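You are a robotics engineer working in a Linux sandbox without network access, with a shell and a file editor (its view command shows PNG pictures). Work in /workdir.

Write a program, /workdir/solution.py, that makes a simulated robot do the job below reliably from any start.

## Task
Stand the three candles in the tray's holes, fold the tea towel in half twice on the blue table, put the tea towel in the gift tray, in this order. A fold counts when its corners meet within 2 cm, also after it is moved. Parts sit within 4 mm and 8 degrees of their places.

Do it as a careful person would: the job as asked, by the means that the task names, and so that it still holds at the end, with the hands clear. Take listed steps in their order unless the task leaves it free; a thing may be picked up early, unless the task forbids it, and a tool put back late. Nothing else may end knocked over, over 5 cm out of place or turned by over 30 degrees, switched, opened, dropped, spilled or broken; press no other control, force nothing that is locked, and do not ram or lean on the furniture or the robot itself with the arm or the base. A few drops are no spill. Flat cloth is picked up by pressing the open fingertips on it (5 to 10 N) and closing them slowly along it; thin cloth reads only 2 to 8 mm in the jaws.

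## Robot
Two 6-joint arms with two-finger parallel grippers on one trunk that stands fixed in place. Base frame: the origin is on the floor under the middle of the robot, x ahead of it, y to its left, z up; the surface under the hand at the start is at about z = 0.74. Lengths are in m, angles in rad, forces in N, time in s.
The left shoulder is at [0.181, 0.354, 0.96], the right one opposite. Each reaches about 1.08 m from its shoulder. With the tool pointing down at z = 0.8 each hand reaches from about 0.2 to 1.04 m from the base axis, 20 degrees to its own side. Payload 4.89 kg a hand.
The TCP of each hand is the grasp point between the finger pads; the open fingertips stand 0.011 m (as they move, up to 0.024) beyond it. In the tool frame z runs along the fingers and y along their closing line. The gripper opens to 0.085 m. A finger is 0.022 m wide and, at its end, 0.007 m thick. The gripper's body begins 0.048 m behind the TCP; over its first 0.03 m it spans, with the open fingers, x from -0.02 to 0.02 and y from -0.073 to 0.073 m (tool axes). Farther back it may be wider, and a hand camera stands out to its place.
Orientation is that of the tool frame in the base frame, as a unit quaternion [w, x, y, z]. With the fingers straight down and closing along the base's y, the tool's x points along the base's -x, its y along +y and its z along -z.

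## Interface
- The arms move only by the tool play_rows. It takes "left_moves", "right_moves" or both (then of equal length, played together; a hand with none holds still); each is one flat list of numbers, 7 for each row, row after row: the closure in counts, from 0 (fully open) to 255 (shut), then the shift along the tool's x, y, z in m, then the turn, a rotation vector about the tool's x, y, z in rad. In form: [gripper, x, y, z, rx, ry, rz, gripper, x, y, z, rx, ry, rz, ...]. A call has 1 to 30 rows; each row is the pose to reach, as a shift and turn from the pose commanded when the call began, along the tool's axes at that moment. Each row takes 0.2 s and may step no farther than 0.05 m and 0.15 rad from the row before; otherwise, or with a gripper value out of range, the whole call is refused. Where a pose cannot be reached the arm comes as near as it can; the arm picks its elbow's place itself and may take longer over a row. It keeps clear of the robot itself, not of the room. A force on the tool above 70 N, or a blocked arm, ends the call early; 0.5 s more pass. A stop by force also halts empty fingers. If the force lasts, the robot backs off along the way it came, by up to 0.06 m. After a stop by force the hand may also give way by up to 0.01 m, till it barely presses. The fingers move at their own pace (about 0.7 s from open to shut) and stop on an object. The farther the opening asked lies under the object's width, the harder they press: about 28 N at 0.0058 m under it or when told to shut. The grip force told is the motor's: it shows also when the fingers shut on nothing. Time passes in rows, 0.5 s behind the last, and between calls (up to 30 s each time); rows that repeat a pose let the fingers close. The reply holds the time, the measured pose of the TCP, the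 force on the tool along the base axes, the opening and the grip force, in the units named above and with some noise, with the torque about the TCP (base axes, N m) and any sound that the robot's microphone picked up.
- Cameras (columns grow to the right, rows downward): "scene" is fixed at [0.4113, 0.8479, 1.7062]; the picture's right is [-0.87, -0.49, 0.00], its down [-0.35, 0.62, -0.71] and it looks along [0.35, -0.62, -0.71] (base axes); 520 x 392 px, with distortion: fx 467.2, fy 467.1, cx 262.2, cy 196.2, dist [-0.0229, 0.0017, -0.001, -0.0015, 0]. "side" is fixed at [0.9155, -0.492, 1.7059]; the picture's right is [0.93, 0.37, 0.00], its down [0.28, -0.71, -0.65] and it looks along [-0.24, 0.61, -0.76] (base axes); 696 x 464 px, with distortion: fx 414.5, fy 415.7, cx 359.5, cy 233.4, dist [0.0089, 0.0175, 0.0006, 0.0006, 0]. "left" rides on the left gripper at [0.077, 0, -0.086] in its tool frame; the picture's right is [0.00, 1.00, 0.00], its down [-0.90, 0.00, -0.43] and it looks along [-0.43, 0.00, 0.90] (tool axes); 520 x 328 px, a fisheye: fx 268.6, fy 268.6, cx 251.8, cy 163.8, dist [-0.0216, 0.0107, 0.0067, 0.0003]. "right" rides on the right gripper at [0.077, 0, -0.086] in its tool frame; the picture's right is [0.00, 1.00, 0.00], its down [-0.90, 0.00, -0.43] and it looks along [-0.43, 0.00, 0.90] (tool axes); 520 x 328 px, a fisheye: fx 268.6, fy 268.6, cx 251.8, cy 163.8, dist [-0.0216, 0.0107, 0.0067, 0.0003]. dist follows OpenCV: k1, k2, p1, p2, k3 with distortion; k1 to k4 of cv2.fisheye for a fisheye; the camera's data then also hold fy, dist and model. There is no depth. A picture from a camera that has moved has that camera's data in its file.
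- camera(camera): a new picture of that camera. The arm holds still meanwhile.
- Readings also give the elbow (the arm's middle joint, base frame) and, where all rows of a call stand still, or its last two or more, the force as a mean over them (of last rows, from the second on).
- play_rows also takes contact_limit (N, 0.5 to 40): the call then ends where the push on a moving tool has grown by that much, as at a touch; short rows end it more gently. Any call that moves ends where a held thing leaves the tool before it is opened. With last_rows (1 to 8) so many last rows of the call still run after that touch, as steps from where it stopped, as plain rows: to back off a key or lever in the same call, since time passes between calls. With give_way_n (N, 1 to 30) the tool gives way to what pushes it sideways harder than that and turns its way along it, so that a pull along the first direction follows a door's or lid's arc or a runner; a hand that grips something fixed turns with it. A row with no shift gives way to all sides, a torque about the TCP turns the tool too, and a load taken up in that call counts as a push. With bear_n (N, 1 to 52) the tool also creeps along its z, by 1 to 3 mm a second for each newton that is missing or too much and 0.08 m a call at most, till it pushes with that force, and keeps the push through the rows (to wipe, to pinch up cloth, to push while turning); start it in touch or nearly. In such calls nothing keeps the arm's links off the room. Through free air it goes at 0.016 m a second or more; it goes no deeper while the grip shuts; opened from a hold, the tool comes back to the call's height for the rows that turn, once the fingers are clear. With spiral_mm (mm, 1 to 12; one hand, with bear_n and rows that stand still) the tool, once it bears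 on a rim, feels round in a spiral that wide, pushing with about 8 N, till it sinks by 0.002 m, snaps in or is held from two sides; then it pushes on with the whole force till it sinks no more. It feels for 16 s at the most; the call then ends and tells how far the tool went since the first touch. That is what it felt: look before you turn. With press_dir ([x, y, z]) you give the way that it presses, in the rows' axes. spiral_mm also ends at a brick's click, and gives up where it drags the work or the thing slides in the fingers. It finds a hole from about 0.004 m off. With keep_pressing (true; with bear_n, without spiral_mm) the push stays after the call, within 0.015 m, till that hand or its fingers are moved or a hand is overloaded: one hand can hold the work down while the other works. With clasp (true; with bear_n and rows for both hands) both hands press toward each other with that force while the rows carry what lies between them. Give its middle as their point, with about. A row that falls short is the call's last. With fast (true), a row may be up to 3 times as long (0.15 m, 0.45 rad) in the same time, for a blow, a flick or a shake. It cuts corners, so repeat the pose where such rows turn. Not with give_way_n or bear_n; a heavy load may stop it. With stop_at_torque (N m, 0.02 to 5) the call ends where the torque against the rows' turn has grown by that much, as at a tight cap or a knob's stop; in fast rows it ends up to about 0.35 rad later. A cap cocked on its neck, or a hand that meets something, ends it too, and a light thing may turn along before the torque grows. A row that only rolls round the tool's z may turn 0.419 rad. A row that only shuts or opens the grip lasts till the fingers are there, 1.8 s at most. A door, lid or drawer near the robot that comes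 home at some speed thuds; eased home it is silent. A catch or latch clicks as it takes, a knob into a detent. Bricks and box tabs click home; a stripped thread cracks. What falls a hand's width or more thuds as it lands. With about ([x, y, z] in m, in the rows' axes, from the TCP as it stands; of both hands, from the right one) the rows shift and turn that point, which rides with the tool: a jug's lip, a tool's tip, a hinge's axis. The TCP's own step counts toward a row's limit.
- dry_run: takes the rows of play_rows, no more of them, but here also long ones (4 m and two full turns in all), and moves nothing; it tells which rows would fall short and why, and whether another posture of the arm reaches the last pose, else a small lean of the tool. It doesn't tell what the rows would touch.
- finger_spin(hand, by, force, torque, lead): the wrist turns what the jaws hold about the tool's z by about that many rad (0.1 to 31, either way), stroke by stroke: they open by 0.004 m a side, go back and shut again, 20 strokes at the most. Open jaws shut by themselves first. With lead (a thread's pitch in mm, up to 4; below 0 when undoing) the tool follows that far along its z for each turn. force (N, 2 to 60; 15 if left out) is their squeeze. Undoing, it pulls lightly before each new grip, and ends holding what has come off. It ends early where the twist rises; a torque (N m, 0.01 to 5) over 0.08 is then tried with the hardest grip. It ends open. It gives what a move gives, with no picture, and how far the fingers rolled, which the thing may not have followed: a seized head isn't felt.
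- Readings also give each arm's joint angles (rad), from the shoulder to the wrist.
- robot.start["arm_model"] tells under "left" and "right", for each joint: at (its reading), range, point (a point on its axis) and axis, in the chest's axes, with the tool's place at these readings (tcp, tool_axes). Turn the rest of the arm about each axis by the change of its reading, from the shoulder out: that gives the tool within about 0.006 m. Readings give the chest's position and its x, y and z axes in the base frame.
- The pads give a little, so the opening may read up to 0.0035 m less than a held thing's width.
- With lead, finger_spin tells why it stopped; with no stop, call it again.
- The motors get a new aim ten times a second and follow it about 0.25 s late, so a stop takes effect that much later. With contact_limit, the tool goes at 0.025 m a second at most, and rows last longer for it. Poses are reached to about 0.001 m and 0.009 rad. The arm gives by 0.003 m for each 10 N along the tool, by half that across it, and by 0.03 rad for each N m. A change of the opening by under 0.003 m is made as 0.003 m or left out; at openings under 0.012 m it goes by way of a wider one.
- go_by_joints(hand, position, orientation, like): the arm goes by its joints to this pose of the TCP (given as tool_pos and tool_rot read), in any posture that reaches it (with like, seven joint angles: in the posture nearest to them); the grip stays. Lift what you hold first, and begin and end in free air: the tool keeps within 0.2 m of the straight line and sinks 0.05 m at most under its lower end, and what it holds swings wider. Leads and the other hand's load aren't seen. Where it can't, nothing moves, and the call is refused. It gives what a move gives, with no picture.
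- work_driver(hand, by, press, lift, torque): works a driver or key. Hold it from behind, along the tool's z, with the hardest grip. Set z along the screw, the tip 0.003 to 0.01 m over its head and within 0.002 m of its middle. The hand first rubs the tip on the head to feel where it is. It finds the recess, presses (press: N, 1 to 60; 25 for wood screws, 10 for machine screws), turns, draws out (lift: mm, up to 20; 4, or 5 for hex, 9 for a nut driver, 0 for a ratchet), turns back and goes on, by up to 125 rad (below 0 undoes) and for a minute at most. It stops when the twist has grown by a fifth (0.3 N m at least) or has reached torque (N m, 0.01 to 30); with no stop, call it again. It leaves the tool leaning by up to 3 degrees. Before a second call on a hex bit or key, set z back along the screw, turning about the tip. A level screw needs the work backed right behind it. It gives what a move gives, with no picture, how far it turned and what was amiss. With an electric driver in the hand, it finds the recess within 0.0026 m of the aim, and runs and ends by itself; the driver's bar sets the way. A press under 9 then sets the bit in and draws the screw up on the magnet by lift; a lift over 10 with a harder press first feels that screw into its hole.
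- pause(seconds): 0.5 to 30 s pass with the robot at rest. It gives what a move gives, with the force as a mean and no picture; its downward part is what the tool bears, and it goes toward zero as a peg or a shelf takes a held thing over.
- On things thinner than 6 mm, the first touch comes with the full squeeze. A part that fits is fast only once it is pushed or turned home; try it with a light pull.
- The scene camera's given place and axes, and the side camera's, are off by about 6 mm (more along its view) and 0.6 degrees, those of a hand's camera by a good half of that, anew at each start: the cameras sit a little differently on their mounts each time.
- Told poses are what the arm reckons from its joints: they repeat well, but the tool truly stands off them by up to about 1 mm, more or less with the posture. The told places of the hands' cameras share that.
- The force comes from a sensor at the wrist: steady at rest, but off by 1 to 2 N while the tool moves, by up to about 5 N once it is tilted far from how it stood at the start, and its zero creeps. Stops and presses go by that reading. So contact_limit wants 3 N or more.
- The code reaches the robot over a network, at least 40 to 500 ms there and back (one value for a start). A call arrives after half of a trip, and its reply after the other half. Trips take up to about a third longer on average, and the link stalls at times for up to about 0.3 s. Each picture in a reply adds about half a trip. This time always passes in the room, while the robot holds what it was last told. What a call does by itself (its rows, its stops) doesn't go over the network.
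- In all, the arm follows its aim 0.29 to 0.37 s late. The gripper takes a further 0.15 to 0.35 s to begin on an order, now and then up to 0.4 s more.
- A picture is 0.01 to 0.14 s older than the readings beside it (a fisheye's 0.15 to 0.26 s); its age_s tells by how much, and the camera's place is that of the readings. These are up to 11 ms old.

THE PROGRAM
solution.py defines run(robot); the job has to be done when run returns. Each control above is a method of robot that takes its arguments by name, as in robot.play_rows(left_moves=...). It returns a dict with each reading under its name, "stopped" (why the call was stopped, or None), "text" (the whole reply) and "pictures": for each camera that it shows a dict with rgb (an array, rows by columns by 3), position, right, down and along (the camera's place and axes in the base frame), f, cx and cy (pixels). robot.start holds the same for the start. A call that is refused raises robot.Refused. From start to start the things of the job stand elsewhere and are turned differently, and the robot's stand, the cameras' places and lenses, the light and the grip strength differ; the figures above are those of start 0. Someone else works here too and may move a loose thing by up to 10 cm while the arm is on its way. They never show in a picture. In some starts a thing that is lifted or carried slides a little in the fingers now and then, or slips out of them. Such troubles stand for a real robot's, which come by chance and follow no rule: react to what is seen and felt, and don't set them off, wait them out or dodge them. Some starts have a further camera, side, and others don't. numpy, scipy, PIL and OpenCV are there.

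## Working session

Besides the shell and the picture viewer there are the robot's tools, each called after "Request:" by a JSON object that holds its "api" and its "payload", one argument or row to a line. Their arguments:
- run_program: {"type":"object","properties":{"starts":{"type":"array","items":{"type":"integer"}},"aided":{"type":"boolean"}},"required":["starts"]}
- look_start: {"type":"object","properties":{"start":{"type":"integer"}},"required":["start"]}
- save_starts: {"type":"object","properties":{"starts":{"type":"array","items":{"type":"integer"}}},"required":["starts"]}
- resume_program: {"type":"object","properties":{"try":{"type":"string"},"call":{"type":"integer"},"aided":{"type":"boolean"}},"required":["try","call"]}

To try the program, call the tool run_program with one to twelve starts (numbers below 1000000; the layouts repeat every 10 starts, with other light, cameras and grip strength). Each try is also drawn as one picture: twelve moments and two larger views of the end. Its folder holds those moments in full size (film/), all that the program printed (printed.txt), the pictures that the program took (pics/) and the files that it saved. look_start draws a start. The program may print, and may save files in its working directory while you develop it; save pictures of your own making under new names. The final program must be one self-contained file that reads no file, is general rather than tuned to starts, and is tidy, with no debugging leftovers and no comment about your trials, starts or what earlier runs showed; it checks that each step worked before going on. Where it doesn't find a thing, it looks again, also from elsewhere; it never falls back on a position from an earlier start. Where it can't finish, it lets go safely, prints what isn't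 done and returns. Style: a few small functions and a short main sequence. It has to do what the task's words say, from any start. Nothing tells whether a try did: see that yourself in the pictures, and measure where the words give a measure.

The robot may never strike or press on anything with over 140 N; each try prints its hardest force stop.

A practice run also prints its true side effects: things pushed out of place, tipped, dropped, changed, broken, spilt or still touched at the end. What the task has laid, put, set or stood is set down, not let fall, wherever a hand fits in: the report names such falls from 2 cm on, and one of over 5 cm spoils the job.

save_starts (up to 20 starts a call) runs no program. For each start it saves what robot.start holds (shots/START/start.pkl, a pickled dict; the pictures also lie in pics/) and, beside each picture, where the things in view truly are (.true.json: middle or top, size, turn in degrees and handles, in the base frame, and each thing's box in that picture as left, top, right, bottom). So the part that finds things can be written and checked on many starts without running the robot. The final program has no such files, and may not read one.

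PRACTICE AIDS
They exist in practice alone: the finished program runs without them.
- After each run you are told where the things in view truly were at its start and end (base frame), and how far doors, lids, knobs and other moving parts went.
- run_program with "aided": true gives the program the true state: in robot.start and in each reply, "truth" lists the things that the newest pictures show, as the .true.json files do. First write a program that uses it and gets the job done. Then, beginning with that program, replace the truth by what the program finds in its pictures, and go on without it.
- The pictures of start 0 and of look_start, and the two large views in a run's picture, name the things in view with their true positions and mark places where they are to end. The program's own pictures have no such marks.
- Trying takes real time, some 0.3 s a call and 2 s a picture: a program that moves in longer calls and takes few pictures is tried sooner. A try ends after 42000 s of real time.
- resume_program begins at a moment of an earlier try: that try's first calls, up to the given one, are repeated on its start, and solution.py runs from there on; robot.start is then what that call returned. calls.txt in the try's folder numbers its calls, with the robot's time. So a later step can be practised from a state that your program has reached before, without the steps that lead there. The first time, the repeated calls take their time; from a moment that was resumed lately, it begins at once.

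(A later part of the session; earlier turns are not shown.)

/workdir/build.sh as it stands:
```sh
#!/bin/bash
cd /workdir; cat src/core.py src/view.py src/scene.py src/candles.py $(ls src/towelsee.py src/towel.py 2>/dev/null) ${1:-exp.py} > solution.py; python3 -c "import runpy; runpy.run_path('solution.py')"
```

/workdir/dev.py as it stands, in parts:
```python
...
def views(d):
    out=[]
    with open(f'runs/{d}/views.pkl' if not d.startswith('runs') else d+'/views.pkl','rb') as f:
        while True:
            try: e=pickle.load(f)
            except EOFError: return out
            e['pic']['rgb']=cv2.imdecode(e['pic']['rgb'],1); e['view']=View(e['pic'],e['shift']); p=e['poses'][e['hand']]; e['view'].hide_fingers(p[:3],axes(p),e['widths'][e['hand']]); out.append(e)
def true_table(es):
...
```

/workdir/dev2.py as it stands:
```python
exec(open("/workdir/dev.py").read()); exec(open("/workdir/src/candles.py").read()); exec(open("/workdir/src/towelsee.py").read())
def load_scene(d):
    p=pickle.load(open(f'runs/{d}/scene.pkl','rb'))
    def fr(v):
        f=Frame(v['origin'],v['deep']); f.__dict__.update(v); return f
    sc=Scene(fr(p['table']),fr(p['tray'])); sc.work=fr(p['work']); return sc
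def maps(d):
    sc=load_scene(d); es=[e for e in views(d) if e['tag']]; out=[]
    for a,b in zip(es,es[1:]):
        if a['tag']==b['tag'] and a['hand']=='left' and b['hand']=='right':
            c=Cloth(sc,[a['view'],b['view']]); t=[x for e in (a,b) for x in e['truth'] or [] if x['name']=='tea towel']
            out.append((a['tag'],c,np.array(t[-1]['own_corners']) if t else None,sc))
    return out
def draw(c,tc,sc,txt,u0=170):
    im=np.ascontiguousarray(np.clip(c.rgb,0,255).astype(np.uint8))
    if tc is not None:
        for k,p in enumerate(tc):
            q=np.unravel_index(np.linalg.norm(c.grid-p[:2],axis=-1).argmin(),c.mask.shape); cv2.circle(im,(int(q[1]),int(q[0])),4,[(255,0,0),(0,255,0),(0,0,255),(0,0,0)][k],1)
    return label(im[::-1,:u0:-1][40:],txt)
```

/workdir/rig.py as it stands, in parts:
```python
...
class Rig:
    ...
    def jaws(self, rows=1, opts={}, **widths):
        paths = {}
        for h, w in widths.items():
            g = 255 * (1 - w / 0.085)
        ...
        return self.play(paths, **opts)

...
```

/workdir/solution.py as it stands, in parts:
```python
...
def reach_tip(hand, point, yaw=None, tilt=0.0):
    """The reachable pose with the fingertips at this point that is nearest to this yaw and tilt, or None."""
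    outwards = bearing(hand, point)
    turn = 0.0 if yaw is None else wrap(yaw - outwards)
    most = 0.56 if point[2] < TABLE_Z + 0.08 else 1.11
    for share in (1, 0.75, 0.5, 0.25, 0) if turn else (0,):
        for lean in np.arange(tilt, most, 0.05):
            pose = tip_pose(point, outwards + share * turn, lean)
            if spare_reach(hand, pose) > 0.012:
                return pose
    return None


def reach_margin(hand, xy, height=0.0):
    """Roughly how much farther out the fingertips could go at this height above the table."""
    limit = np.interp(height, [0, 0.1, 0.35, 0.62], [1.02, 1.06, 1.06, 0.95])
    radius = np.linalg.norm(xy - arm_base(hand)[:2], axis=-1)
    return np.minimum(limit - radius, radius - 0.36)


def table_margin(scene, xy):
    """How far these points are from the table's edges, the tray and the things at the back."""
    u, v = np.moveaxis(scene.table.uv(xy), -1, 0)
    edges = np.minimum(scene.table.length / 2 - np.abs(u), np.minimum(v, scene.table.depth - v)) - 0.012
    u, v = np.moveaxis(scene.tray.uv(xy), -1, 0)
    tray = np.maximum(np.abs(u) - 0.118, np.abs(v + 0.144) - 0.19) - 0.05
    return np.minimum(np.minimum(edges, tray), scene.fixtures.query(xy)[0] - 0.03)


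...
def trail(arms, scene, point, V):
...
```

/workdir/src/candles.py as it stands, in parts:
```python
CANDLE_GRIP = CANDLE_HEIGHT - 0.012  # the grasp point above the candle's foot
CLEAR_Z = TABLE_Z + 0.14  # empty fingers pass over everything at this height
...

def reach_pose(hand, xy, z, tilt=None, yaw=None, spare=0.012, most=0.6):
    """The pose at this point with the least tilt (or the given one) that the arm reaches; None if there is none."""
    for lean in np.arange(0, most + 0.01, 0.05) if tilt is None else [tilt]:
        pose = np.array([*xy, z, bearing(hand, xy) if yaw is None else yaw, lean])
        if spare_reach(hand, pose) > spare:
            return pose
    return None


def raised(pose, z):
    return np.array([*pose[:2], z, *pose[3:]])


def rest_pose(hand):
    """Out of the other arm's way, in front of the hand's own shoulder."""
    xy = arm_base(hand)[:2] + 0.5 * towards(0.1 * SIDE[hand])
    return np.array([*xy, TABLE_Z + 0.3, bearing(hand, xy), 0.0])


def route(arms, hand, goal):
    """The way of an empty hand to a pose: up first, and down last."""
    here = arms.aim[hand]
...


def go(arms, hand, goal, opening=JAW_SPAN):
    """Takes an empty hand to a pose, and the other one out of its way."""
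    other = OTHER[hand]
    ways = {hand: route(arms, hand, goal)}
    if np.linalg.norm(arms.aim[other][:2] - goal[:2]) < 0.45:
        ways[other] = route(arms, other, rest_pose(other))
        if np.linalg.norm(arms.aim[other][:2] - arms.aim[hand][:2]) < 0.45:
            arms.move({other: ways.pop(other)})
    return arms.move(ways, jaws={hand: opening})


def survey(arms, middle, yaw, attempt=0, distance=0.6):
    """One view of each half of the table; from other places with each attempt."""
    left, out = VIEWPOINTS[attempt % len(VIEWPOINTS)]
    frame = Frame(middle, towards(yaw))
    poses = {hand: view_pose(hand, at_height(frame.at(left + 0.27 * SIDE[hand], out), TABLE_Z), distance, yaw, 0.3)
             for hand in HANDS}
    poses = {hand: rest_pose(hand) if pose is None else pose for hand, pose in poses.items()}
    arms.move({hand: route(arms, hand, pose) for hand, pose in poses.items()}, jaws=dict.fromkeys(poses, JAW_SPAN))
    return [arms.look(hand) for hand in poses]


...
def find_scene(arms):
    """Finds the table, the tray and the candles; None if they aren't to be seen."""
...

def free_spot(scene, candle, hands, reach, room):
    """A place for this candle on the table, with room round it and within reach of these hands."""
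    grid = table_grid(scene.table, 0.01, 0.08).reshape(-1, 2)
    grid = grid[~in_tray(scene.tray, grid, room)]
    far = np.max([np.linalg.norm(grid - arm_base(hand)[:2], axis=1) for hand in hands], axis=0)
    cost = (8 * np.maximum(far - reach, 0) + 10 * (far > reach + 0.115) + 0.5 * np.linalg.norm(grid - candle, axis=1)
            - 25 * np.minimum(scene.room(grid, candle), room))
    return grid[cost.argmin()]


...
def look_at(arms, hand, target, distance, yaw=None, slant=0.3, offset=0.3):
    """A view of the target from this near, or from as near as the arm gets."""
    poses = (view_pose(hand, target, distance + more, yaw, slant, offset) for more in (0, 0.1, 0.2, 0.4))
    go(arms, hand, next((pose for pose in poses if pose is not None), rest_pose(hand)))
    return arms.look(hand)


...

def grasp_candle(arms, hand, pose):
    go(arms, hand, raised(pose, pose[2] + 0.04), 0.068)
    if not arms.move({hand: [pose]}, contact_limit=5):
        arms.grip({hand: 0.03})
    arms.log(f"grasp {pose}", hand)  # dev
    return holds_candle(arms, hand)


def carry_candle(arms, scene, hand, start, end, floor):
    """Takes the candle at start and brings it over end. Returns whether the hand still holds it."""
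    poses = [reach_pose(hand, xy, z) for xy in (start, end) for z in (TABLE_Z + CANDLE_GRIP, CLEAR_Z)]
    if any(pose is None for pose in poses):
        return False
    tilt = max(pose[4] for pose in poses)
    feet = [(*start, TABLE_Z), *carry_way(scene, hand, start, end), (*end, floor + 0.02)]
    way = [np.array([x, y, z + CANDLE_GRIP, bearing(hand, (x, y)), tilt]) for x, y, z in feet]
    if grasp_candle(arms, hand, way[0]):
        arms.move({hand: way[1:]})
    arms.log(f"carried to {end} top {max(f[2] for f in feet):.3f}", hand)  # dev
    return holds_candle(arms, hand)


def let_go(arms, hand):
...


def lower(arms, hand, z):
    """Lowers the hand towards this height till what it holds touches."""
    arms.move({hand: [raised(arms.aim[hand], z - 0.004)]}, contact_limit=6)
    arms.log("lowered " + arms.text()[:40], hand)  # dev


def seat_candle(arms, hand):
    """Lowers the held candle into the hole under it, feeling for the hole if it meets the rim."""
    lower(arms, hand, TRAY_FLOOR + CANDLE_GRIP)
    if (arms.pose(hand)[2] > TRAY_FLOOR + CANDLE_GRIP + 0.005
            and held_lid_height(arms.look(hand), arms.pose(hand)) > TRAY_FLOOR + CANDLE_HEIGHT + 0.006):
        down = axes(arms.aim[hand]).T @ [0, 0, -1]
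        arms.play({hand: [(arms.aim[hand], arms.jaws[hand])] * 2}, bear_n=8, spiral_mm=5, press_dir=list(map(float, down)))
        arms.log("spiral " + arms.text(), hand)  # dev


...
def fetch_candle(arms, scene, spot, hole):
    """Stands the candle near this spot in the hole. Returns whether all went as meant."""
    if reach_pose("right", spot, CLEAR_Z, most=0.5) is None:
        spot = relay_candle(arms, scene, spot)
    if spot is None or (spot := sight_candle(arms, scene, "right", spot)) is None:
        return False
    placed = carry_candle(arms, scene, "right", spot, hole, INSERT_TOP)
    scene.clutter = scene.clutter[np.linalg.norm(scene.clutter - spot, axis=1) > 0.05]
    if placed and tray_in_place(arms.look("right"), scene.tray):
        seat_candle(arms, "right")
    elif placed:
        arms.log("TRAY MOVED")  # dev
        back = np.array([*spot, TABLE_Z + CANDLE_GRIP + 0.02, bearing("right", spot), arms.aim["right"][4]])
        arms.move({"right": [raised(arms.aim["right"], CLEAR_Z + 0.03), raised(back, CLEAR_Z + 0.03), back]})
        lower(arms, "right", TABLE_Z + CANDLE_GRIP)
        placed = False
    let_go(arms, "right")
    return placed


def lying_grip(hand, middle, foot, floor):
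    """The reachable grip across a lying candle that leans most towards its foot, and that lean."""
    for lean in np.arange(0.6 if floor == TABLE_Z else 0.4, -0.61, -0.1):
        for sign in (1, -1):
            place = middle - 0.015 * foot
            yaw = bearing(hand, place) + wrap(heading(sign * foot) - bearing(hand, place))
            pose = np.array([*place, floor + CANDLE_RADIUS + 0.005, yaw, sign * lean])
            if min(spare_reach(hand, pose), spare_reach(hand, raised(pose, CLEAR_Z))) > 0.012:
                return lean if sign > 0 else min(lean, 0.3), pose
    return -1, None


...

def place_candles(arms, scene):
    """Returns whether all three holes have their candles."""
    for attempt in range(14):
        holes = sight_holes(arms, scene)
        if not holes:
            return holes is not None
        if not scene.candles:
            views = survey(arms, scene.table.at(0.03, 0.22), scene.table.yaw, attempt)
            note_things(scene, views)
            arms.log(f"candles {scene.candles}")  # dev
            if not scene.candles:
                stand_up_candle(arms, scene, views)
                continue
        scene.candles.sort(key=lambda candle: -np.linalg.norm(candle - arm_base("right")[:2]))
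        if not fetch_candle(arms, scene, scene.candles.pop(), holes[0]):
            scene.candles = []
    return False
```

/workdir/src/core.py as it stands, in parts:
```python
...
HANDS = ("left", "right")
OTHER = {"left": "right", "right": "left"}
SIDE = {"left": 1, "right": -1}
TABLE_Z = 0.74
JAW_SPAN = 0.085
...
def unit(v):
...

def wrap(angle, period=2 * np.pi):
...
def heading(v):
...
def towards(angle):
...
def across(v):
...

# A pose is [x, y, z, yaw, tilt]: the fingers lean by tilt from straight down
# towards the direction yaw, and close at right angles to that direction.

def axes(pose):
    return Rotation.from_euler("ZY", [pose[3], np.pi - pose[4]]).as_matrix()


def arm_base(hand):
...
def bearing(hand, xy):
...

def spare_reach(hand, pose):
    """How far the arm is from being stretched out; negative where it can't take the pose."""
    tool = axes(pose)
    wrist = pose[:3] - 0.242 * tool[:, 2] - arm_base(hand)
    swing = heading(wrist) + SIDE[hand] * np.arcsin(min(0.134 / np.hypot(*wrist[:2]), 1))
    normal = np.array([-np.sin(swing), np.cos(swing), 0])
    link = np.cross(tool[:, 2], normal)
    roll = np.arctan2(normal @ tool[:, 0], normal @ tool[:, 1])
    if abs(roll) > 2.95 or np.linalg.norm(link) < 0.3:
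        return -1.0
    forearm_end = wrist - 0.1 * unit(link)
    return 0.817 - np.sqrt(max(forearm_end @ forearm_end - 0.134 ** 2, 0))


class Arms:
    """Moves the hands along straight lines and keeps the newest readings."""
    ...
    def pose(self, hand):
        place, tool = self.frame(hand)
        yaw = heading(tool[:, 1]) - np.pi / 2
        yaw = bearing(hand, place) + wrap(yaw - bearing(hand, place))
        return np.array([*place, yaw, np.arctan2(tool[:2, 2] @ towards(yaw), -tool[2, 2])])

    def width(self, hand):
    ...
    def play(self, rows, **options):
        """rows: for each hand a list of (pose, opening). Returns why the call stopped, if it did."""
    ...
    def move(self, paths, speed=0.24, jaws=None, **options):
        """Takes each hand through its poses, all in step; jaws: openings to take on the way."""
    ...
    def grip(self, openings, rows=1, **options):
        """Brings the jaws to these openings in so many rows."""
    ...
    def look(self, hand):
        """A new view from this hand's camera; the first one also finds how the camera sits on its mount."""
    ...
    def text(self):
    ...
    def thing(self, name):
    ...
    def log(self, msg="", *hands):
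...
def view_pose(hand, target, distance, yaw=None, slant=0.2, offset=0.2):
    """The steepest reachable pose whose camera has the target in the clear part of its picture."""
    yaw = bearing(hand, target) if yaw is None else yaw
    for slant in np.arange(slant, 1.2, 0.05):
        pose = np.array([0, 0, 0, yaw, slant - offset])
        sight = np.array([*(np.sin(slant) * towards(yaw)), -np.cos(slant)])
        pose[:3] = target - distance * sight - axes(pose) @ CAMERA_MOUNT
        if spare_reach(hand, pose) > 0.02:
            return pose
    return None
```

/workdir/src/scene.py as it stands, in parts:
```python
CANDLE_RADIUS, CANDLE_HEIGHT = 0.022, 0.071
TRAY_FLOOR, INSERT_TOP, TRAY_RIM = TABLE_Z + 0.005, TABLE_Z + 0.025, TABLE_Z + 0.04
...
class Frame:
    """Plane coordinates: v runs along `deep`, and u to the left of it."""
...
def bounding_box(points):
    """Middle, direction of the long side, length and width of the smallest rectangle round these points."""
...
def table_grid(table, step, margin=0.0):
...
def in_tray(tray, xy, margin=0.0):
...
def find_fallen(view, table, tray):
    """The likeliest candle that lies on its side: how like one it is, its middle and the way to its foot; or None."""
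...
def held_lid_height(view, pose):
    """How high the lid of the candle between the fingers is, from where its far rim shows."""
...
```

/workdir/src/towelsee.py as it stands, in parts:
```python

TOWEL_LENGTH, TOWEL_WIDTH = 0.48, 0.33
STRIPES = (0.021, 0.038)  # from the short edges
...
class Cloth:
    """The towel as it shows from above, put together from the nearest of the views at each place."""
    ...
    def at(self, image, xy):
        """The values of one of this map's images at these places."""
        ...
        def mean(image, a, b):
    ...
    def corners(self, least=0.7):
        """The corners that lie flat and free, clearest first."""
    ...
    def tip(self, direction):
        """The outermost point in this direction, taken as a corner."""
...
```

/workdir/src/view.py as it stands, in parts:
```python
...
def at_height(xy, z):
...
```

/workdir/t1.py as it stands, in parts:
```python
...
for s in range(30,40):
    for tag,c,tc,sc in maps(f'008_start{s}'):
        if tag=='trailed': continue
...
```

View /workdir/pics/m.png

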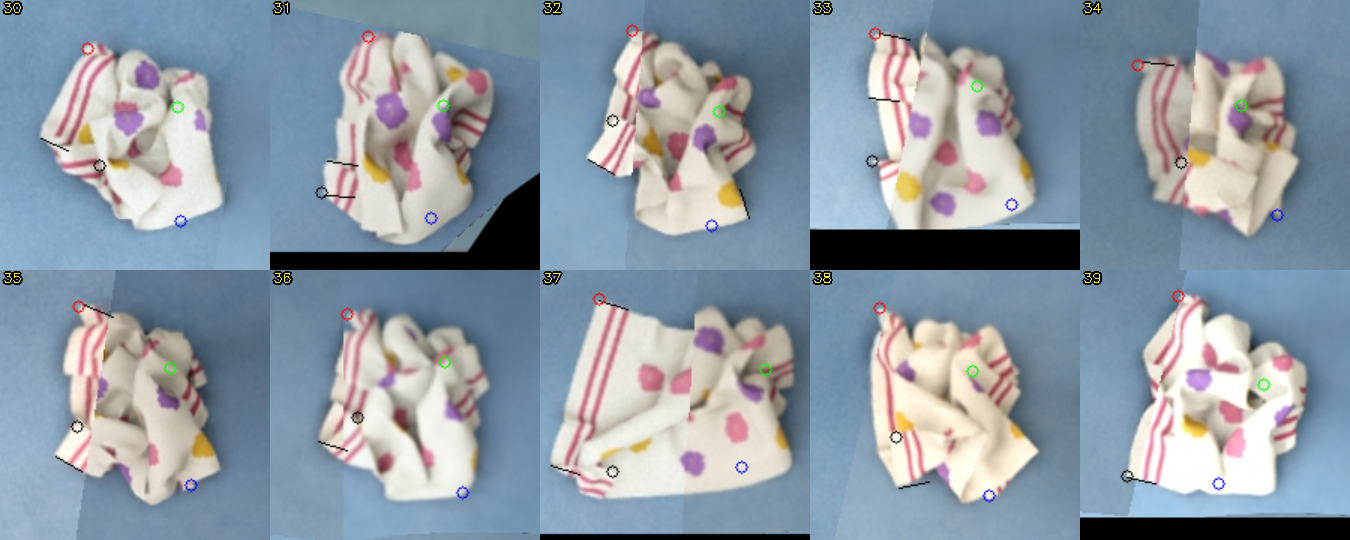

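```bash
cd /workdir && python3 - <<'E'
import re
def sub(f,pairs):
    s=open(f).read()
    for a,b in pairs:
        assert a in s,(f,a)
        s=s.replace(a,b)
    open(f,'w').write(s)
sub('src/core.py',[
('''# A pose is [x, y, z, yaw, tilt]: the fingers lean by tilt from straight down
# towards the direction yaw, and close at right angles to that direction.

def axes(pose):
    return Rotation.from_euler("ZY", [pose[3], np.pi - pose[4]]).as_matrix()
''','''def pose_at(place, yaw, tilt=0.0, roll=0.0):
    """The fingers close at right angles to the direction yaw; they lean towards it by tilt and to its left by roll."""
    return np.array([*place, yaw, tilt, roll])


def axes(pose):
    return Rotation.from_euler("ZXY", [pose[3], pose[5], np.pi - pose[4]]).as_matrix()
'''),
('''        yaw = heading(tool[:, 1]) - np.pi / 2
        yaw = bearing(hand, place) + wrap(yaw - bearing(hand, place))
        return np.array([*place, yaw, np.arctan2(tool[:2, 2] @ towards(yaw), -tool[2, 2])])
''','''        yaw, roll, pitch = Rotation.from_matrix(tool).as_euler("ZXY")
        return pose_at(place, near_bearing(hand, place, yaw), wrap(np.pi - pitch), roll)
'''),
('''def spare_reach(''','''def near_bearing(hand, xy, yaw, period=2 * np.pi):
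    """The same direction (or line, with a period of pi) as yaw, with the wrist turned least."""
    return bearing(hand, xy) + wrap(yaw - bearing(hand, xy), period)


def spare_reach('''),
("pose = np.array([0, 0, 0, yaw, slant - offset])","pose = pose_at(target, yaw, slant - offset)"),
])
sub('src/candles.py',[
("pose = np.array([*xy, z, bearing(hand, xy) if yaw is None else yaw, lean])","pose = pose_at((*xy, z), bearing(hand, xy), lean)"),
("def reach_pose(hand, xy, z, tilt=None, yaw=None, spare=0.012, most=0.6):","def reach_pose(hand, xy, z, most=0.6):"),
("the least tilt (or the given one) that","the least tilt that"),
("for lean in np.arange(0, most + 0.01, 0.05) if tilt is None else [tilt]:","for lean in np.arange(0, most + 0.01, 0.05):"),
("if spare_reach(hand, pose) > spare:","if spare_reach(hand, pose) > 0.012:"),
("return np.array([*xy, TABLE_Z + 0.3, bearing(hand, xy), 0.0])","return pose_at((*xy, TABLE_Z + 0.3), bearing(hand, xy))"),
("np.array([x, y, z + CANDLE_GRIP, bearing(hand, (x, y)), tilt])","pose_at((x, y, z + CANDLE_GRIP), bearing(hand, (x, y)), tilt)"),
('''np.array([*spot, TABLE_Z + CANDLE_GRIP + 0.02, bearing("right", spot), arms.aim["right"][4]])''','''pose_at((*spot, TABLE_Z + CANDLE_GRIP + 0.02), bearing("right", spot), arms.aim["right"][4])'''),
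('''def go(arms, hand, goal, opening=JAW_SPAN):
    """Takes an empty hand to a pose, and the other one out of its way."""
    other = OTHER[hand]
    ways = {hand: route(arms, hand, goal)}
    if np.linalg.norm(arms.aim[other][:2] - goal[:2]) < 0.45:
        ways[other] = route(arms, other, rest_pose(other))
        if np.linalg.norm(arms.aim[other][:2] - arms.aim[hand][:2]) < 0.45:
            arms.move({other: ways.pop(other)})
    return arms.move(ways, jaws={hand: opening})
''','''def arm_gap(hand, place, other_place):
    """How far the other hand is from this hand's arm when that reaches to place, seen from above."""
    return np.linalg.norm(np.linspace(arm_base(hand)[:2], place[:2]) - other_place[:2], axis=1).min()


def go(arms, goals, opening=JAW_SPAN):
    """Takes empty hands to their poses. A hand that is in the other one's way goes first, or aside."""
    goals = dict(goals)
    for hand in list(goals):
        other = OTHER[hand]
        crowded = min(arm_gap(hand, goals[hand], arms.aim[other]), arm_gap(other, arms.aim[other], goals[hand])) < 0.4
        if crowded and (other in goals or arms.jaws[other] > 0):
            arms.move({other: route(arms, other, goals.get(other, rest_pose(other)))})
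            break
    arms.move({hand: route(arms, hand, goal) for hand, goal in goals.items()}, jaws=dict.fromkeys(goals, opening))
'''),
('''    poses = {hand: rest_pose(hand) if pose is None else pose for hand, pose in poses.items()}
    arms.move({hand: route(arms, hand, pose) for hand, pose in poses.items()}, jaws=dict.fromkeys(poses, JAW_SPAN))
''','''    go(arms, {hand: rest_pose(hand) if pose is None else pose for hand, pose in poses.items()})
'''),
("go(arms, hand, next((pose for pose in poses if pose is not None), rest_pose(hand)))","go(arms, {hand: next((pose for pose in poses if pose is not None), rest_pose(hand))})"),
('''def grasp_candle(arms, hand, pose):
    go(arms, hand, raised(pose, pose[2] + 0.04), 0.068)''','''def grasp_candle(arms, hand, pose, opening=0.068):
    go(arms, {hand: raised(pose, pose[2] + 0.04)}, opening)'''),
('''def lower(arms, hand, z):
    """Lowers the hand towards this height till what it holds touches."""
    arms.move({hand: [raised(arms.aim[hand], z - 0.004)]}, contact_limit=6)''','''def lower(arms, hand, z, force=6):
    """Lowers the hand towards this height till what it holds touches."""
    arms.move({hand: [raised(arms.aim[hand], z - 0.004)]}, contact_limit=force)'''),
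('''    lower(arms, hand, TRAY_FLOOR + CANDLE_GRIP)
    if (arms.pose(hand)[2] > TRAY_FLOOR + CANDLE_GRIP + 0.005
            and held_lid_height(arms.look(hand), arms.pose(hand)) > TRAY_FLOOR + CANDLE_HEIGHT + 0.006):
        down = axes(arms.aim[hand]).T @ [0, 0, -1]
        arms.play({hand: [(arms.aim[hand], arms.jaws[hand])] * 2}, bear_n=8, spiral_mm=5, press_dir=list(map(float, down)))
        arms.log("spiral " + arms.text(), hand)  # dev
''','''    def on_rim():
        return (arms.pose(hand)[2] > TRAY_FLOOR + CANDLE_GRIP + 0.005
                and held_lid_height(arms.look(hand), arms.pose(hand)) > TRAY_FLOOR + CANDLE_HEIGHT + 0.006)

    lower(arms, hand, TRAY_FLOOR + CANDLE_GRIP)
    if not on_rim():
        return
    lower(arms, hand, TRAY_FLOOR + CANDLE_GRIP, force=12)
    if on_rim():
        down = axes(arms.aim[hand]).T @ [0, 0, -1]
        arms.play({hand: [(arms.aim[hand], arms.jaws[hand])] * 2}, bear_n=8, spiral_mm=5, press_dir=list(map(float, down)))
        arms.log("spiral " + arms.text(), hand)  # dev
'''),
('''def free_spot(scene, candle, hands, reach, room):''','''def free_spot(scene, candle, hands, reach, room, edge=0.08):'''),
("table_grid(scene.table, 0.01, 0.08)","table_grid(scene.table, 0.01, edge)"),
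])
s=open('src/candles.py').read()
a=s.index('def lying_grip'); b=s.index('def place_candles')
s=s[:a]+'''def lying_grip(middle, foot, floor):
    """The grip across a lying candle that leans most towards its foot: that lean, the hand and the pose."""
    place = (*(middle - 0.015 * foot), floor + CANDLE_RADIUS + 0.01)
    for sign in (1, -1):
        for lean in np.arange(0.5, -0.61, -0.05):
            for hand in reversed(HANDS):
                pose = pose_at(place, near_bearing(hand, place, heading(sign * foot)), sign * lean)
                if min(spare_reach(hand, pose), spare_reach(hand, raised(pose, CLEAR_Z))) > 0.012:
                    return min(lean, sign), hand, pose
    return None


def stand_up_candle(arms, scene, views):
    """Stands a fallen candle up again or, if no hand can lean enough for that, lays it where one can."""
    hints = [hint for view in views if (hint := find_fallen(view, scene.table, scene.tray))]
    if not hints:
        return
    middle = max(hints, key=lambda hint: hint[0])[1]
    floor = TRAY_FLOOR if in_tray(scene.tray, middle) else TABLE_Z
    view = look_at(arms, nearer_hand(middle), at_height(middle, floor), 0.3, slant=0.05, offset=0.2)
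    fallen = find_fallen(view, scene.table, scene.tray)
    arms.log(f"fallen {fallen} {fallen and lying_grip(*fallen[1:], floor)}")  # dev
    if not fallen or fallen[0] < 2.2 or not (grip := lying_grip(*fallen[1:], floor)):
        return
    lean, hand, start = grip
    spot = free_spot(scene, middle, [hand], 0.78, 0.15, edge=0.18)
    yaw = bearing(hand, spot) + np.copysign(np.pi / 2, start[3] - bearing(hand, start))
    end = (pose_at((*spot, TABLE_Z + 0.052), yaw, lean - np.pi / 2) if lean > 0.19
           else pose_at((*spot, TABLE_Z + 0.032), yaw, start[4]))
    if grasp_candle(arms, hand, start, 0.058):
        arms.move({hand: [raised(start, CLEAR_Z), raised(end, CLEAR_Z + 0.02), raised(end, end[2] + 0.025)]})
        lower(arms, hand, end[2] - 0.01)
    let_go(arms, hand)


'''+s[b:]
s=s.replace('''def raised(pose, z):''','''def nearer_hand(xy):
    return min(HANDS, key=lambda hand: np.linalg.norm(xy - arm_base(hand)[:2]))


def raised(pose, z):''')
open('src/candles.py','w').write(s)
sub('src/towelsee.py',[("0.48, 0.33","0.5, 0.35")])
sub('dev.py',[("p=e['poses'][e['hand']];","p=np.r_[e['poses'][e['hand']],0][:6];")])
E
cat > src/towel.py <<'E'


FINGER = 0.0245  # the shut fingertips beyond the grasp point
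CLOTH_Z = TABLE_Z + 0.001
CORNER_INSET = 0.03
DIAGONAL = np.hypot(TOWEL_LENGTH, TOWEL_WIDTH)
V = dict(drag=0.08, sweep=0.035)  # dev


def tip_pose(xy, height, yaw, tilt=0.0, roll=0.0):
    """The pose that has the lowest edge of the shut fingertips this high above the cloth on the table."""
    pose = pose_at((*xy, CLOTH_Z + height + 0.011 * abs(np.sin(tilt)) + 0.008 * abs(np.sin(roll))), yaw, tilt, roll)
    pose[:3] -= FINGER * axes(pose)[:, 2]
    return pose


def fingertips(pose):
    return (pose[:3] + FINGER * axes(pose)[:, 2])[:2]


def reach_tip(hand, xy, height=0.0, yaw=None, tilting=1, rolling=1):
    """The pose with the fingertips at this point that leans outwards no more than the arm's reach needs."""
    yaw = bearing(hand, xy) if yaw is None else yaw
    tilt, roll = towards(bearing(hand, xy) - yaw) * [tilting, rolling]
    poses = [tip_pose(xy, height, yaw, lean * tilt, lean * roll) for lean in np.arange(0, 0.6 + min(7 * height, 0.7), 0.05)]
    return next((pose for pose in poses if spare_reach(hand, pose) > 0.01), poses[-1])


def reach_margin(hand, xy, height=0.0):
    """Roughly how much farther out the fingertips could go at this height above the table."""
    radius = np.linalg.norm(xy - arm_base(hand)[:2], axis=-1)
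    return np.minimum(np.interp(height, [0, 0.1, 0.35, 0.62], [1.04, 1.12, 1.11, 1.02]) - radius, radius - 0.36)


def table_margin(scene, xy):
    """How far these points are from the table's edges, the tray and the things at the back."""
    u, v = np.moveaxis(scene.table.uv(xy), -1, 0)
    edges = np.minimum(scene.table.length / 2 - np.abs(u), np.minimum(v, scene.table.depth - v)) - 0.012
    u, v = np.moveaxis(scene.tray.uv(xy), -1, 0)
    tray = np.maximum(np.abs(u) - 0.118, np.abs(v + 0.144) - 0.19) - 0.04
    return np.minimum(np.minimum(edges, tray), scene.fixtures.query(xy)[0] - 0.03)


def laying_way(length):
    """Place (v) and height of the fingertips while they lay this length of hanging cloth down behind them."""
    return [(-length - V["drag"], length + 0.02), (-length, length - 0.02), (-0.04, 0.03), (0, 0.002)]


def find_place(scene, length, width, holds, then=(), yaw=None):
    """Where to lay cloth that hangs `length` from the hands. It will cover u within +-width/2 and v from -length
    to 0 of the frame returned. holds: each hand's u; then: (hand, u, v) that is to be well within reach afterwards;
    yaw: how the frame would need no turning of the cloth. Also returns each hand's u, mirrored if that is better."""
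    middles, turns = table_grid(scene.table, 0.02).reshape(-1, 2), scene.table.yaw + np.radians(np.arange(0, 360, 7.5))
    origin, deep = np.repeat(middles, len(turns), axis=0), np.tile(towards(turns).T, (len(middles), 1))
    left = deep[:, ::-1] * [-1, 1]
    room = np.min([table_margin(scene, origin + u * left + v * deep) for u in np.linspace(-width / 2, width / 2, 4)
                   for v in (0.02, -length / 2, -length)], axis=0)
    scores = []
    for sign in (1, -1):
        stops = [(hand, u, v, height, 0) for hand, u in holds.items() for v, height in laying_way(length)[::3]]
        reach = np.min([reach_margin(hand, origin + sign * u * left + v * deep, height) - more
                        for hand, u, v, height, more in stops + [(*stop, 0, 0.08) for stop in then]], axis=0)
        crossed = np.maximum(0.7 - sign * left[:, 1], 0) if len(holds) == 2 else 0
        turned = 0 if yaw is None else np.abs(left @ towards(yaw))
        scores.append(2 * np.minimum(room, 0.04) + np.minimum(reach, 0.1) + 5 * np.minimum(np.minimum(room, reach), 0)
                      - crossed - 0.03 * turned)
        scene.dev = getattr(scene, "dev", [])[-1:] + [(room, reach)]  # dev
    mirrored, best = np.unravel_index(np.argmax(scores), np.shape(scores))
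    scene.info = f"{scene.table.uv(origin[best])} {np.degrees(wrap(heading(deep[best]) - scene.table.yaw)):.0f} room {room[best]:.3f} reach {scene.dev[mirrored][1][best]:.3f}"  # dev
    return Frame(origin[best], deep[best]), {hand: -u if mirrored else u for hand, u in holds.items()}, np.max(scores)


def pinch(arms, poses, opening=0.04, press=0.0015):
    """Presses the open fingertips on the cloth under these poses and shuts them along it."""
    go(arms, {hand: raised(pose, pose[2] + 0.022) for hand, pose in poses.items()}, opening)
    for hand, pose in poses.items():
        arms.move({hand: [raised(pose, pose[2] - 0.008)]}, contact_limit=4)
    arms.move({hand: [raised(arms.aim[hand], arms.aim[hand][2] - press)] for hand in poses})
    arms.grip(dict.fromkeys(poses, 0.0), rows=2)
    arms.log(f"pinched {opening}", *poses)  # dev
    return all(arms.width(hand) > 0.0005 for hand in poses)


def pinch_corner(arms, hand, corner):
    return pinch(arms, {hand: reach_tip(hand, corner.place + CORNER_INSET * corner.inward)})


def lift(arms, frame, holds, length, yaws=None):
    """Raises the held cloth till it hangs, and takes it to where its laying begins."""
    v, top = laying_way(length)[0]
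    ways = {}
    for hand, u in holds.items():
        here, there, yaw = fingertips(arms.aim[hand]), frame.at(u, v), (yaws or {}).get(hand)
        ways[hand] = [raised(arms.aim[hand], arms.aim[hand][2] + 0.03)] + [
            reach_tip(hand, here + share * (there - here), height, None if yaw is None else arms.aim[hand][3] + share * (yaw - arms.aim[hand][3]), tilting=yaw is None)
            for share, height in ((0.1 if yaw is None else 0, 0.6 * top), (0.5 if yaw is None else 0, top + 0.01), (1, top))]
    arms.move(ways)
    arms.log("lifted", *holds)  # dev


def stretch(arms, most):
    """Moves the hands apart till the cloth between them is taut. Returns their distance then, or None."""
    gap = fingertips(arms.aim["left"]) - fingertips(arms.aim["right"])
    shift = np.r_[unit(gap) * (most - np.linalg.norm(gap)) / 2, 0, 0, 0, 0]
    taut = arms.move({hand: [arms.aim[hand] + SIDE[hand] * shift] for hand in HANDS}, contact_limit=3)
    gap = np.linalg.norm(fingertips(arms.pose("left")) - fingertips(arms.pose("right")))
    arms.log(f"taut {gap:.3f} {bool(taut)}", *HANDS)  # dev
    return gap if taut else None


def lay(arms, frame, holds, length, yaws=None):
    """Lays the hanging cloth down, drawing it along so that its lower edge trails."""
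    arms.move({hand: [reach_tip(hand, frame.at(u, v), height, (yaws or {}).get(hand), tilting=yaws is None)
                      for v, height in laying_way(length)] for hand, u in holds.items()}, speed=0.2)
    arms.log("laid", *holds)  # dev


def release(arms, hands, forwards, opening=0.04):
    """Opens the fingers and draws them off forwards, which strokes the pinched fold flat."""
    arms.grip(dict.fromkeys(hands, opening))
    steps = [np.r_[V["sweep"] * forwards, rise, 0, 0, 0] for rise in (0.004, 0.06)]
    arms.move({hand: [arms.aim[hand] + step for step in steps] for hand in hands}, speed=0.12)


def see_towel(arms, scene, middle, hand=None, distance=0.6, yaw=None):
    hand = hand or nearer_hand(middle)
    yaw = None if yaw is None else near_bearing(hand, middle, yaw, np.pi)
    if yaw is not None and abs(yaw - bearing(hand, middle)) > 0.9:
        yaw = bearing(hand, middle) + np.clip(yaw - bearing(hand, middle), -0.9, 0.9)
    return Cloth(scene, [look_at(arms, hand, at_height(middle, TABLE_Z), distance, yaw, 0.1, 0.2)])
E
cat > exp.py <<'E'


def report(arms, tag, frame=None):
    t = arms.thing("tea towel")
    c = np.array(t[0]["own_corners"])
    if frame is not None:
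        c[:, :2] = frame.uv(c); c[:, 2] -= CLOTH_Z
    arms.log(f"== {tag}: {np.round(c * 1000).astype(int).tolist()} open {t[0]['lies_open']} top {t[0]['top_z']}")
    return np.array(t[0]["own_corners"]), t[0]["lies_open"]


def see(arms, scene, tag, middle, hand=None, distance=0.6, yaw=None, frame=None):
    arms.tag = tag
    cloth = see_towel(arms, scene, middle, hand, distance, yaw)
    cloth.true, cloth.open = report(arms, tag, frame)
    arms.tag = ""
    return cloth


def side_look(arms, tag, frame=None):
    arms.truth = arms.robot.camera(camera="scene").get("truth") or arms.truth
    arms.calls += 1
    if arms.thing("tea towel"):
        report(arms, tag, frame)


def best_near(arms, cloth, place, radius, direction):
    near = [k for k in cloth.corners(0.6) if np.linalg.norm(k.place - place) < radius]
    k = near[0] if near else cloth.tip(direction)
    arms.log(f"corner like {k.likeness:.2f} err {np.linalg.norm(cloth.true[:, :2] - k.place, axis=1).min():.3f}")
    return k


def unfold(arms, scene, middle):
    L = DIAGONAL - CORNER_INSET
    lanes = {h: find_place(scene, L, 0.16, {h: 0}, [(OTHER[h], 0, -L)]) for h in HANDS}
    def own_side(h):
        return lanes[h][2] + 0.2 * SIDE[h] * lanes[h][0].deep[1]
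    lanes = {}
    for h in HANDS:
        lanes[h] = find_place(scene, L, 0.16, {h: 0}, [(OTHER[h], 0, -L)], ahead=np.array([0, SIDE[h]]))
        arms.log(f"lane {h} {scene.info} score {lanes[h][2]:.3f}")
    keeper = max(HANDS, key=lambda h: lanes[h][2]); other = OTHER[keeper]
    lane = lanes[keeper][0]
    cloth = see(arms, scene, "heap", middle)
    cs = [k for k in cloth.corners(0.4) if reach_margin(keeper, k.place) > 0]
    k = cs[0] if cs else cloth.tip(unit(arm_base(keeper)[:2] - middle))
    arms.log(f"first like {k.likeness:.2f} err {np.linalg.norm(cloth.true[:, :2] - k.place, axis=1).min():.3f}")
    for n in range(3):
        pinch_corner(arms, keeper, k)
        go(arms, {other: rest_pose(other)})
        lift(arms, lane, {keeper: 0}, L)
        lay(arms, lane, {keeper: 0}, L)
        cloth = see(arms, scene, "trail", lane.at(0, -0.5), other, 0.45, frame=lane)
        k = best_near(arms, cloth, cloth.tip(-lane.deep).place, 0.03, -lane.deep)
        length = np.linalg.norm(k.place - lane.origin)
        arms.log(f"length {length:.3f}")
        if length > 0.535 and n > 0 or length > 0.555:
            break
        release(arms, [keeper], lane.deep)
        go(arms, {other: rest_pose(other)})
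    depth = TOWEL_LENGTH * TOWEL_WIDTH / DIAGONAL
    frame, holds, _ = find_place(scene, depth, 0.56, {"left": 0.25, "right": -0.25}, [(other, 0.1 * SIDE[other], -depth)])
    arms.log(f"diagonal {scene.info}")
    pinch_corner(arms, other, k)
    lift(arms, frame, holds, depth)
    gap = stretch(arms, 0.6) or 0.55
    holds = {h: np.sign(u) * (gap - 0.01) / 2 for h, u in holds.items()}
    lay(arms, frame, holds, depth)
    release(arms, [other], frame.deep)
    spot = frame.at(0.1 * np.sign(holds[other]), -depth)
    cloth = see(arms, scene, "diagonal", frame.at(0.12 * np.sign(holds[other]), -0.2), other, 0.5, frame=frame)
    k = best_near(arms, cloth, spot, 0.07, unit(-frame.deep + 0.6 * np.sign(holds[other]) * frame.left))
    L = TOWEL_WIDTH - 0.02
    frame, holds, _ = find_place(scene, L, 0.5, {"left": 0.21, "right": -0.21}, [(h, 0.235 * SIDE[h], -0.155) for h in HANDS])
    arms.log(f"long {scene.info}")
    pinch_corner(arms, other, k)
    lift(arms, frame, holds, L)
    gap = stretch(arms, 0.5) or 0.45
    side_look(arms, "hung", frame)
    holds = {h: np.sign(u) * (gap - 0.008) / 2 for h, u in holds.items()}
    lay(arms, frame, holds, L)
    release(arms, HANDS, frame.deep)
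    return frame, see(arms, scene, "flat", frame.at(0, -0.155), yaw=frame.yaw, frame=frame)


def crease_yaw(hand, xy, crease):
    return near_bearing(hand, xy, heading(crease), np.pi)


def turned(yaw, crease):
    return yaw + wrap(heading(crease) - yaw, np.pi)


def run(robot):
    arms = Arms(robot)
    k = int(abs(robot.start["pictures"]["scene"]["position"][0]) * 1e4)
    V.update(sweep=(0.035, 0.035, 0.0)[k % 3], open2=(0.045, 0.07)[k // 3 % 2], press2=(0.0015, 0.003)[k // 6 % 2])
    scene = find_scene(arms)
    arms.log(f"variant {V} table {scene.table.origin} {scene.table.yaw:.3f} candles {scene.candles}")
    back = scene.clutter[scene.table.uv(scene.clutter)[:, 1] > 0.53]
    done = place_candles(arms, scene)
    arms.log(f"CANDLES {done}")
    scene.fixtures = spatial.KDTree(np.vstack([back, (9, 9)]))
    pickle.dump(dict(table=vars(scene.table), tray=vars(scene.tray), back=back), open("scene.pkl", "wb"))
    middle = scene.table.at(0.1, 0.22)
    for attempt in range(2):
        frame, cloth = unfold(arms, scene, middle)
        middle = cloth.points.mean(axis=0)
        if cloth.open > 0.8:
            break
    else:
        return
    # first fold: up by the middles of the short edges
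    mid, along, length, width = bounding_box(cloth.points)
    along = along * np.sign(along[1]); deep = across(along) * np.sign(across(along) @ frame.deep)
    arms.log(f"box {length:.3f} {width:.3f}")
    mid = mid + (TOWEL_WIDTH - width) / 2 * deep
    poses = {}
    for h in HANDS:
        line = cloth.points[np.abs((cloth.points - mid) @ deep) < 0.02]
        xy = mid + SIDE[h] * along * (np.max(SIDE[h] * (line - mid) @ along) - 0.016)
        poses[h] = reach_tip(h, xy, 0, crease_yaw(h, xy, along), rolling=0)
    pinch(arms, poses, 0.045)
    L = TOWEL_WIDTH / 2 - 0.02
    gap = np.linalg.norm(fingertips(poses["left"]) - fingertips(poses["right"]))
    frame, holds, _ = find_place(scene, L, 0.5, {"left": gap / 2, "right": -gap / 2}, [("right", 0, -0.06), ("left", 0.235, 0), ("right", -0.235, 0)], heading(deep))
    arms.log(f"fold1 {scene.info}")
    yaws = {h: turned(poses[h][3], frame.left) for h in HANDS}
    lift(arms, frame, holds, L, yaws)
    gap = stretch(arms, 0.5) or gap
    side_look(arms, "hung1", frame)
    holds = {h: np.sign(u) * (gap - 0.005) / 2 for h, u in holds.items()}
    lay(arms, frame, holds, L, yaws)
    release(arms, HANDS, frame.deep, 0.025)
    cloth = see(arms, scene, "fold1", frame.at(0, -0.07), distance=0.45, yaw=frame.yaw, frame=frame)
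    # second fold: up by the middle of the strip
    mid, along, length, width = bounding_box(cloth.points)
    arms.log(f"box {length:.3f} {width:.3f}")
    hand = "right" if reach_margin("right", mid) > 0.1 else "left"
    pose = reach_tip(hand, mid, 0, crease_yaw(hand, mid, across(along)), rolling=0)
    pinch(arms, {hand: pose}, V["open2"], V["press2"])
    L = TOWEL_LENGTH / 2 - V["open2"] / 2
    frame, holds, _ = find_place(scene, L, 0.22, {hand: 0}, [("right", 0, 0)], heading(along))
    arms.log(f"fold2 {scene.info}")
    yaws = {hand: turned(pose[3], frame.left)}
    lift(arms, frame, holds, L, yaws)
    side_look(arms, "hung2", frame)
    lay(arms, frame, holds, L, yaws)
    release(arms, [hand], frame.deep, 0.025)
    cloth = see(arms, scene, "fold2", frame.at(0, -0.1), distance=0.4, frame=frame)
    # into the tray by the crease
    uv = frame.uv(cloth.points)
    u = np.median(uv[:, 0]); v = uv[np.abs(uv[:, 0] - u) < 0.015, 1].max()
    xy = frame.at(u, v - 0.018)
    pose = reach_tip("right", xy, 0, crease_yaw("right", xy, frame.left), rolling=0)
    pinch(arms, {"right": pose}, 0.055, V["press2"])
    L = TOWEL_LENGTH / 2 - 0.025
    tray = Frame(scene.tray.at(0, -0.184 - 0.105), -scene.tray.deep)
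    yaw = turned(pose[3], tray.left)
    if abs(yaw - bearing("right", tray.origin)) > 2.4:
        yaw -= np.pi * np.sign(yaw - bearing("right", tray.origin))
    way = [(xy, 0.03, pose[3]), (xy, L + 0.08, pose[3]), (tray.at(0, -L + 0.01), L + 0.07, yaw), (tray.at(0, -L + 0.01), L + 0.02, yaw)]
    arms.move({"right": [reach_tip("right", *w, tilting=0) for w in way]}, 0.15)
    side_look(arms, "hung3", tray)
    arms.move({"right": [reach_tip("right", tray.at(0, v), h + 0.005, yaw, tilting=0) for v, h in ((-L + 0.04, L - 0.015), (-0.02, 0.04), (0, 0.004))]}, 0.12)
    V["sweep"] = min(V["sweep"], 0.012)
    release(arms, ["right"], tray.deep, 0.025)
    arms.tag = "tray"
    look_at(arms, "right", at_height(scene.tray.at(0, -0.17), TABLE_Z), 0.45, scene.tray.yaw, 0.1, 0.2)
    report(arms, "tray", tray)
E
python3 - <<'E'
s=open('/workdir/src/towel.py').read()
s=s.replace("then=(), yaw=None):","then=(), yaw=None, ahead=None):").replace("        turned = 0 if yaw","        crossed = crossed if ahead is None else np.maximum(0.6 - deep @ ahead, 0)\n        turned = 0 if yaw")
open('/workdir/src/towel.py','w').write(s)
s=open('/workdir/exp.py').read()
a=s.index('    lanes = {h: find_place'); b=s.index('    lanes = {}')
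open('/workdir/exp.py','w').write(s[:a]+s[b:])
E
./build.sh && cat > t2.py <<'E'
exec(open('dev2.py').read().replace("; sc.work=fr(p['work'])","; sc.back=p['back']"))
exec(open('src/towel.py').read())
import time
for h in (0,.05,.1,.2,.35,.5,.62):
    r=[r for r in np.arange(.8,1.2,.005) if spare_reach('left',reach_tip('left',arm_base('left')[:2]+[r,0],h))>0.01]; print(h,round(max(r),3),end=' | ')
for s in (30,31,32,33,34,36):
    sc=load_scene(f'008_start{s}'); 
    if s==30: sc.tray=Frame((1.009,-0.215),(1,0))
    sc.fixtures=spatial.KDTree(np.vstack([sc.back,(9,9)])); L=.58; print('\n',s)
    for h in HANDS:
        t=time.time(); f=find_place(sc,L,.16,{h:0},[(OTHER[h],0,-L)],ahead=np.array([0,SIDE[h]])); print('  lane',h,sc.info,round(f[2],3),round(time.time()-t,1))
    find_place(sc,.287,.56,{"left":.25,"right":-.25},[('right',-.1,-.287)]); print('  diag',sc.info)
    find_place(sc,.33,.5,{"left":.21,"right":-.21},[(h,.235*SIDE[h],-.155) for h in HANDS]); print('  long',sc.info)
    find_place(sc,.155,.5,{"left":.235,"right":-.235},[("right",0,-0.06),("left",0.235,0),("right",-0.235,0)]); print('  f1',sc.info)
E
sed -i "s/; sc.work=fr(p\['work'\])/; sc.back=p['back']/" dev2.py; python3 t2.py
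```

```text
Traceback (most recent call last):
  File "<string>", line 1, in <module>
    import runpy; runpy.run_path('solution.py')
                  ~~~~~~~~~~~~~~^^^^^^^^^^^^^^^
  File "solution.py", line 781, in <module>
    DIAGONAL = np.hypot(TOWEL_LENGTH, TOWEL_WIDTH)
                        ^^^^^^^^^^^^
NameError: name 'TOWEL_LENGTH' is not defined
Traceback (most recent call last):
  File "/workdir/t2.py", line 1, in <module>
    exec(open('solution.py').read())
    ~~~~^^^^^^^^^^^^^^^^^^^^^^^^^^^^
  File "<string>", line 781, in <module>
NameError: name 'TOWEL_LENGTH' is not defined
```

```bash
cd /workdir && sed -i 's/\$(ls src\/towelsee.py src\/towel.py 2>\/dev\/null)/src\/towelsee.py src\/towel.py/' build.sh && ./build.sh && cat > t2.py <<'E'
exec(open('dev2.py').read())
exec(open('src/towel.py').read())
import time
for h in (0,.05,.1,.2,.35,.5,.62):
    r=[r for r in np.arange(.8,1.2,.005) if spare_reach('left',reach_tip('left',arm_base('left')[:2]+[r,0],h))>0.01]; print(h,round(max(r),3),end=' | ')
for s in (30,31,32,33,34,36):
    sc=load_scene(f'008_start{s}'); 
    if s==30: sc.tray=Frame((1.009,-0.215),(1,0))
    sc.fixtures=spatial.KDTree(np.vstack([sc.back,(9,9)])); L=.58; print('\n',s)
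    for h in HANDS:
        t=time.time(); f=find_place(sc,L,.16,{h:0},[(OTHER[h],0,-L)],ahead=np.array([0,SIDE[h]])); print('  lane',h,sc.info,round(f[2],3),round(time.time()-t,1))
    find_place(sc,.287,.56,{"left":.25,"right":-.25},[('right',-.1,-.287)]); print('  diag',sc.info)
    find_place(sc,.33,.5,{"left":.21,"right":-.21},[(h,.235*SIDE[h],-.155) for h in HANDS]); print('  long',sc.info)
    find_place(sc,.155,.5,{"left":.235,"right":-.235},[("right",0,-0.06),("left",0.235,0),("right",-0.235,0)]); print('  f1',sc.info)
E
python3 t2.py
```

```text
0 1.04 | 0.05 1.085 | 0.1 1.095 | 0.2 1.1 | 0.35 1.09 | 0.5 1.05 | 0.62 0.995 | 
 30
  lane left [0.4475 0.14  ] 90 room 0.048 reach 0.138 0.18 0.6
  lane right [-0.4725  0.1   ] -90 room -0.008 reach 0.032 -0.024 0.7
  diag [0.1475 0.34  ] 0 room 0.041 reach 0.029
  long [0.0875 0.36  ] 0 room 0.018 reach 0.019
  f1 [0.0875 0.06  ] -180 room 0.022 reach 0.022

 31
  lane left [0.5724 0.12  ] 90 room 0.028 reach 0.014 0.07 0.8
  lane right [0.1124 0.62  ] 0 room 0.028 reach 0.077 0.133 0.8
  diag [0.1724 0.34  ] 90 room 0.048 reach 0.080
  long [-0.0076  0.3   ] -90 room 0.038 reach 0.058
  f1 [0.1724 0.3   ] -105 room 0.041 reach 0.057

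 32
  lane left [0.4725 0.14  ] 90 room 0.048 reach 0.111 0.18 0.6
  lane right [-0.0875  0.46  ] -53 room 0.029 reach 0.015 0.073 0.6
  diag [0.1525 0.34  ] 0 room 0.041 reach 0.132
  long [0.1125 0.38  ] 0 room 0.038 reach 0.094
  f1 [0.1125 0.22  ] 0 room 0.046 reach 0.113

 33
  lane left [0.455 0.14 ] 90 room 0.041 reach 0.164 0.18 0.5
  lane right [-0.465  0.1  ] -90 room -0.010 reach 0.103 0.029 0.6
  diag [0.155 0.34 ] 0 room 0.040 reach 0.095
  long [0.135 0.38 ] 0 room 0.038 reach 0.051
  f1 [0.115 0.06 ] 180 room 0.028 reach 0.079

 34
  lane left [0.5325 0.28  ] 75 room 0.041 reach 0.112 0.18 0.7
  lane right [-0.4675  0.1   ] -90 room -0.009 reach 0.099 0.036 0.6
  diag [0.1525 0.34  ] 0 room 0.041 reach 0.037
  long [0.1125 0.38  ] 0 room 0.038 reach -0.001
  f1 [0.1125 0.08  ] -180 room 0.043 reach 0.048

 36
  lane left [0.57 0.14] 90 room 0.048 reach 0.111 0.18 0.7
  lane right [-0.09  0.4 ] -60 room 0.029 reach 0.051 0.109 0.7
  diag [0.15 0.34] 0 room 0.041 reach 0.154
  long [0.13 0.4 ] 0 room 0.058 reach 0.097
  f1 [0.11 0.22] 0 room 0.042 reach 0.169
```

```bash
cd /workdir && sed -i 's/np.interp(height, \[0, 0.1, 0.35, 0.62\], \[1.04, 1.12, 1.11, 1.02\])/np.interp(height, [0, 0.1, 0.35, 0.62], [1.04, 1.09, 1.09, 1.0])/; s/for v in (0.02, -length \/ 2, -length)\]/for v in np.linspace(-length, 0.02, 5)]/' src/towel.py && ./build.sh
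```

```text
(no output)
```

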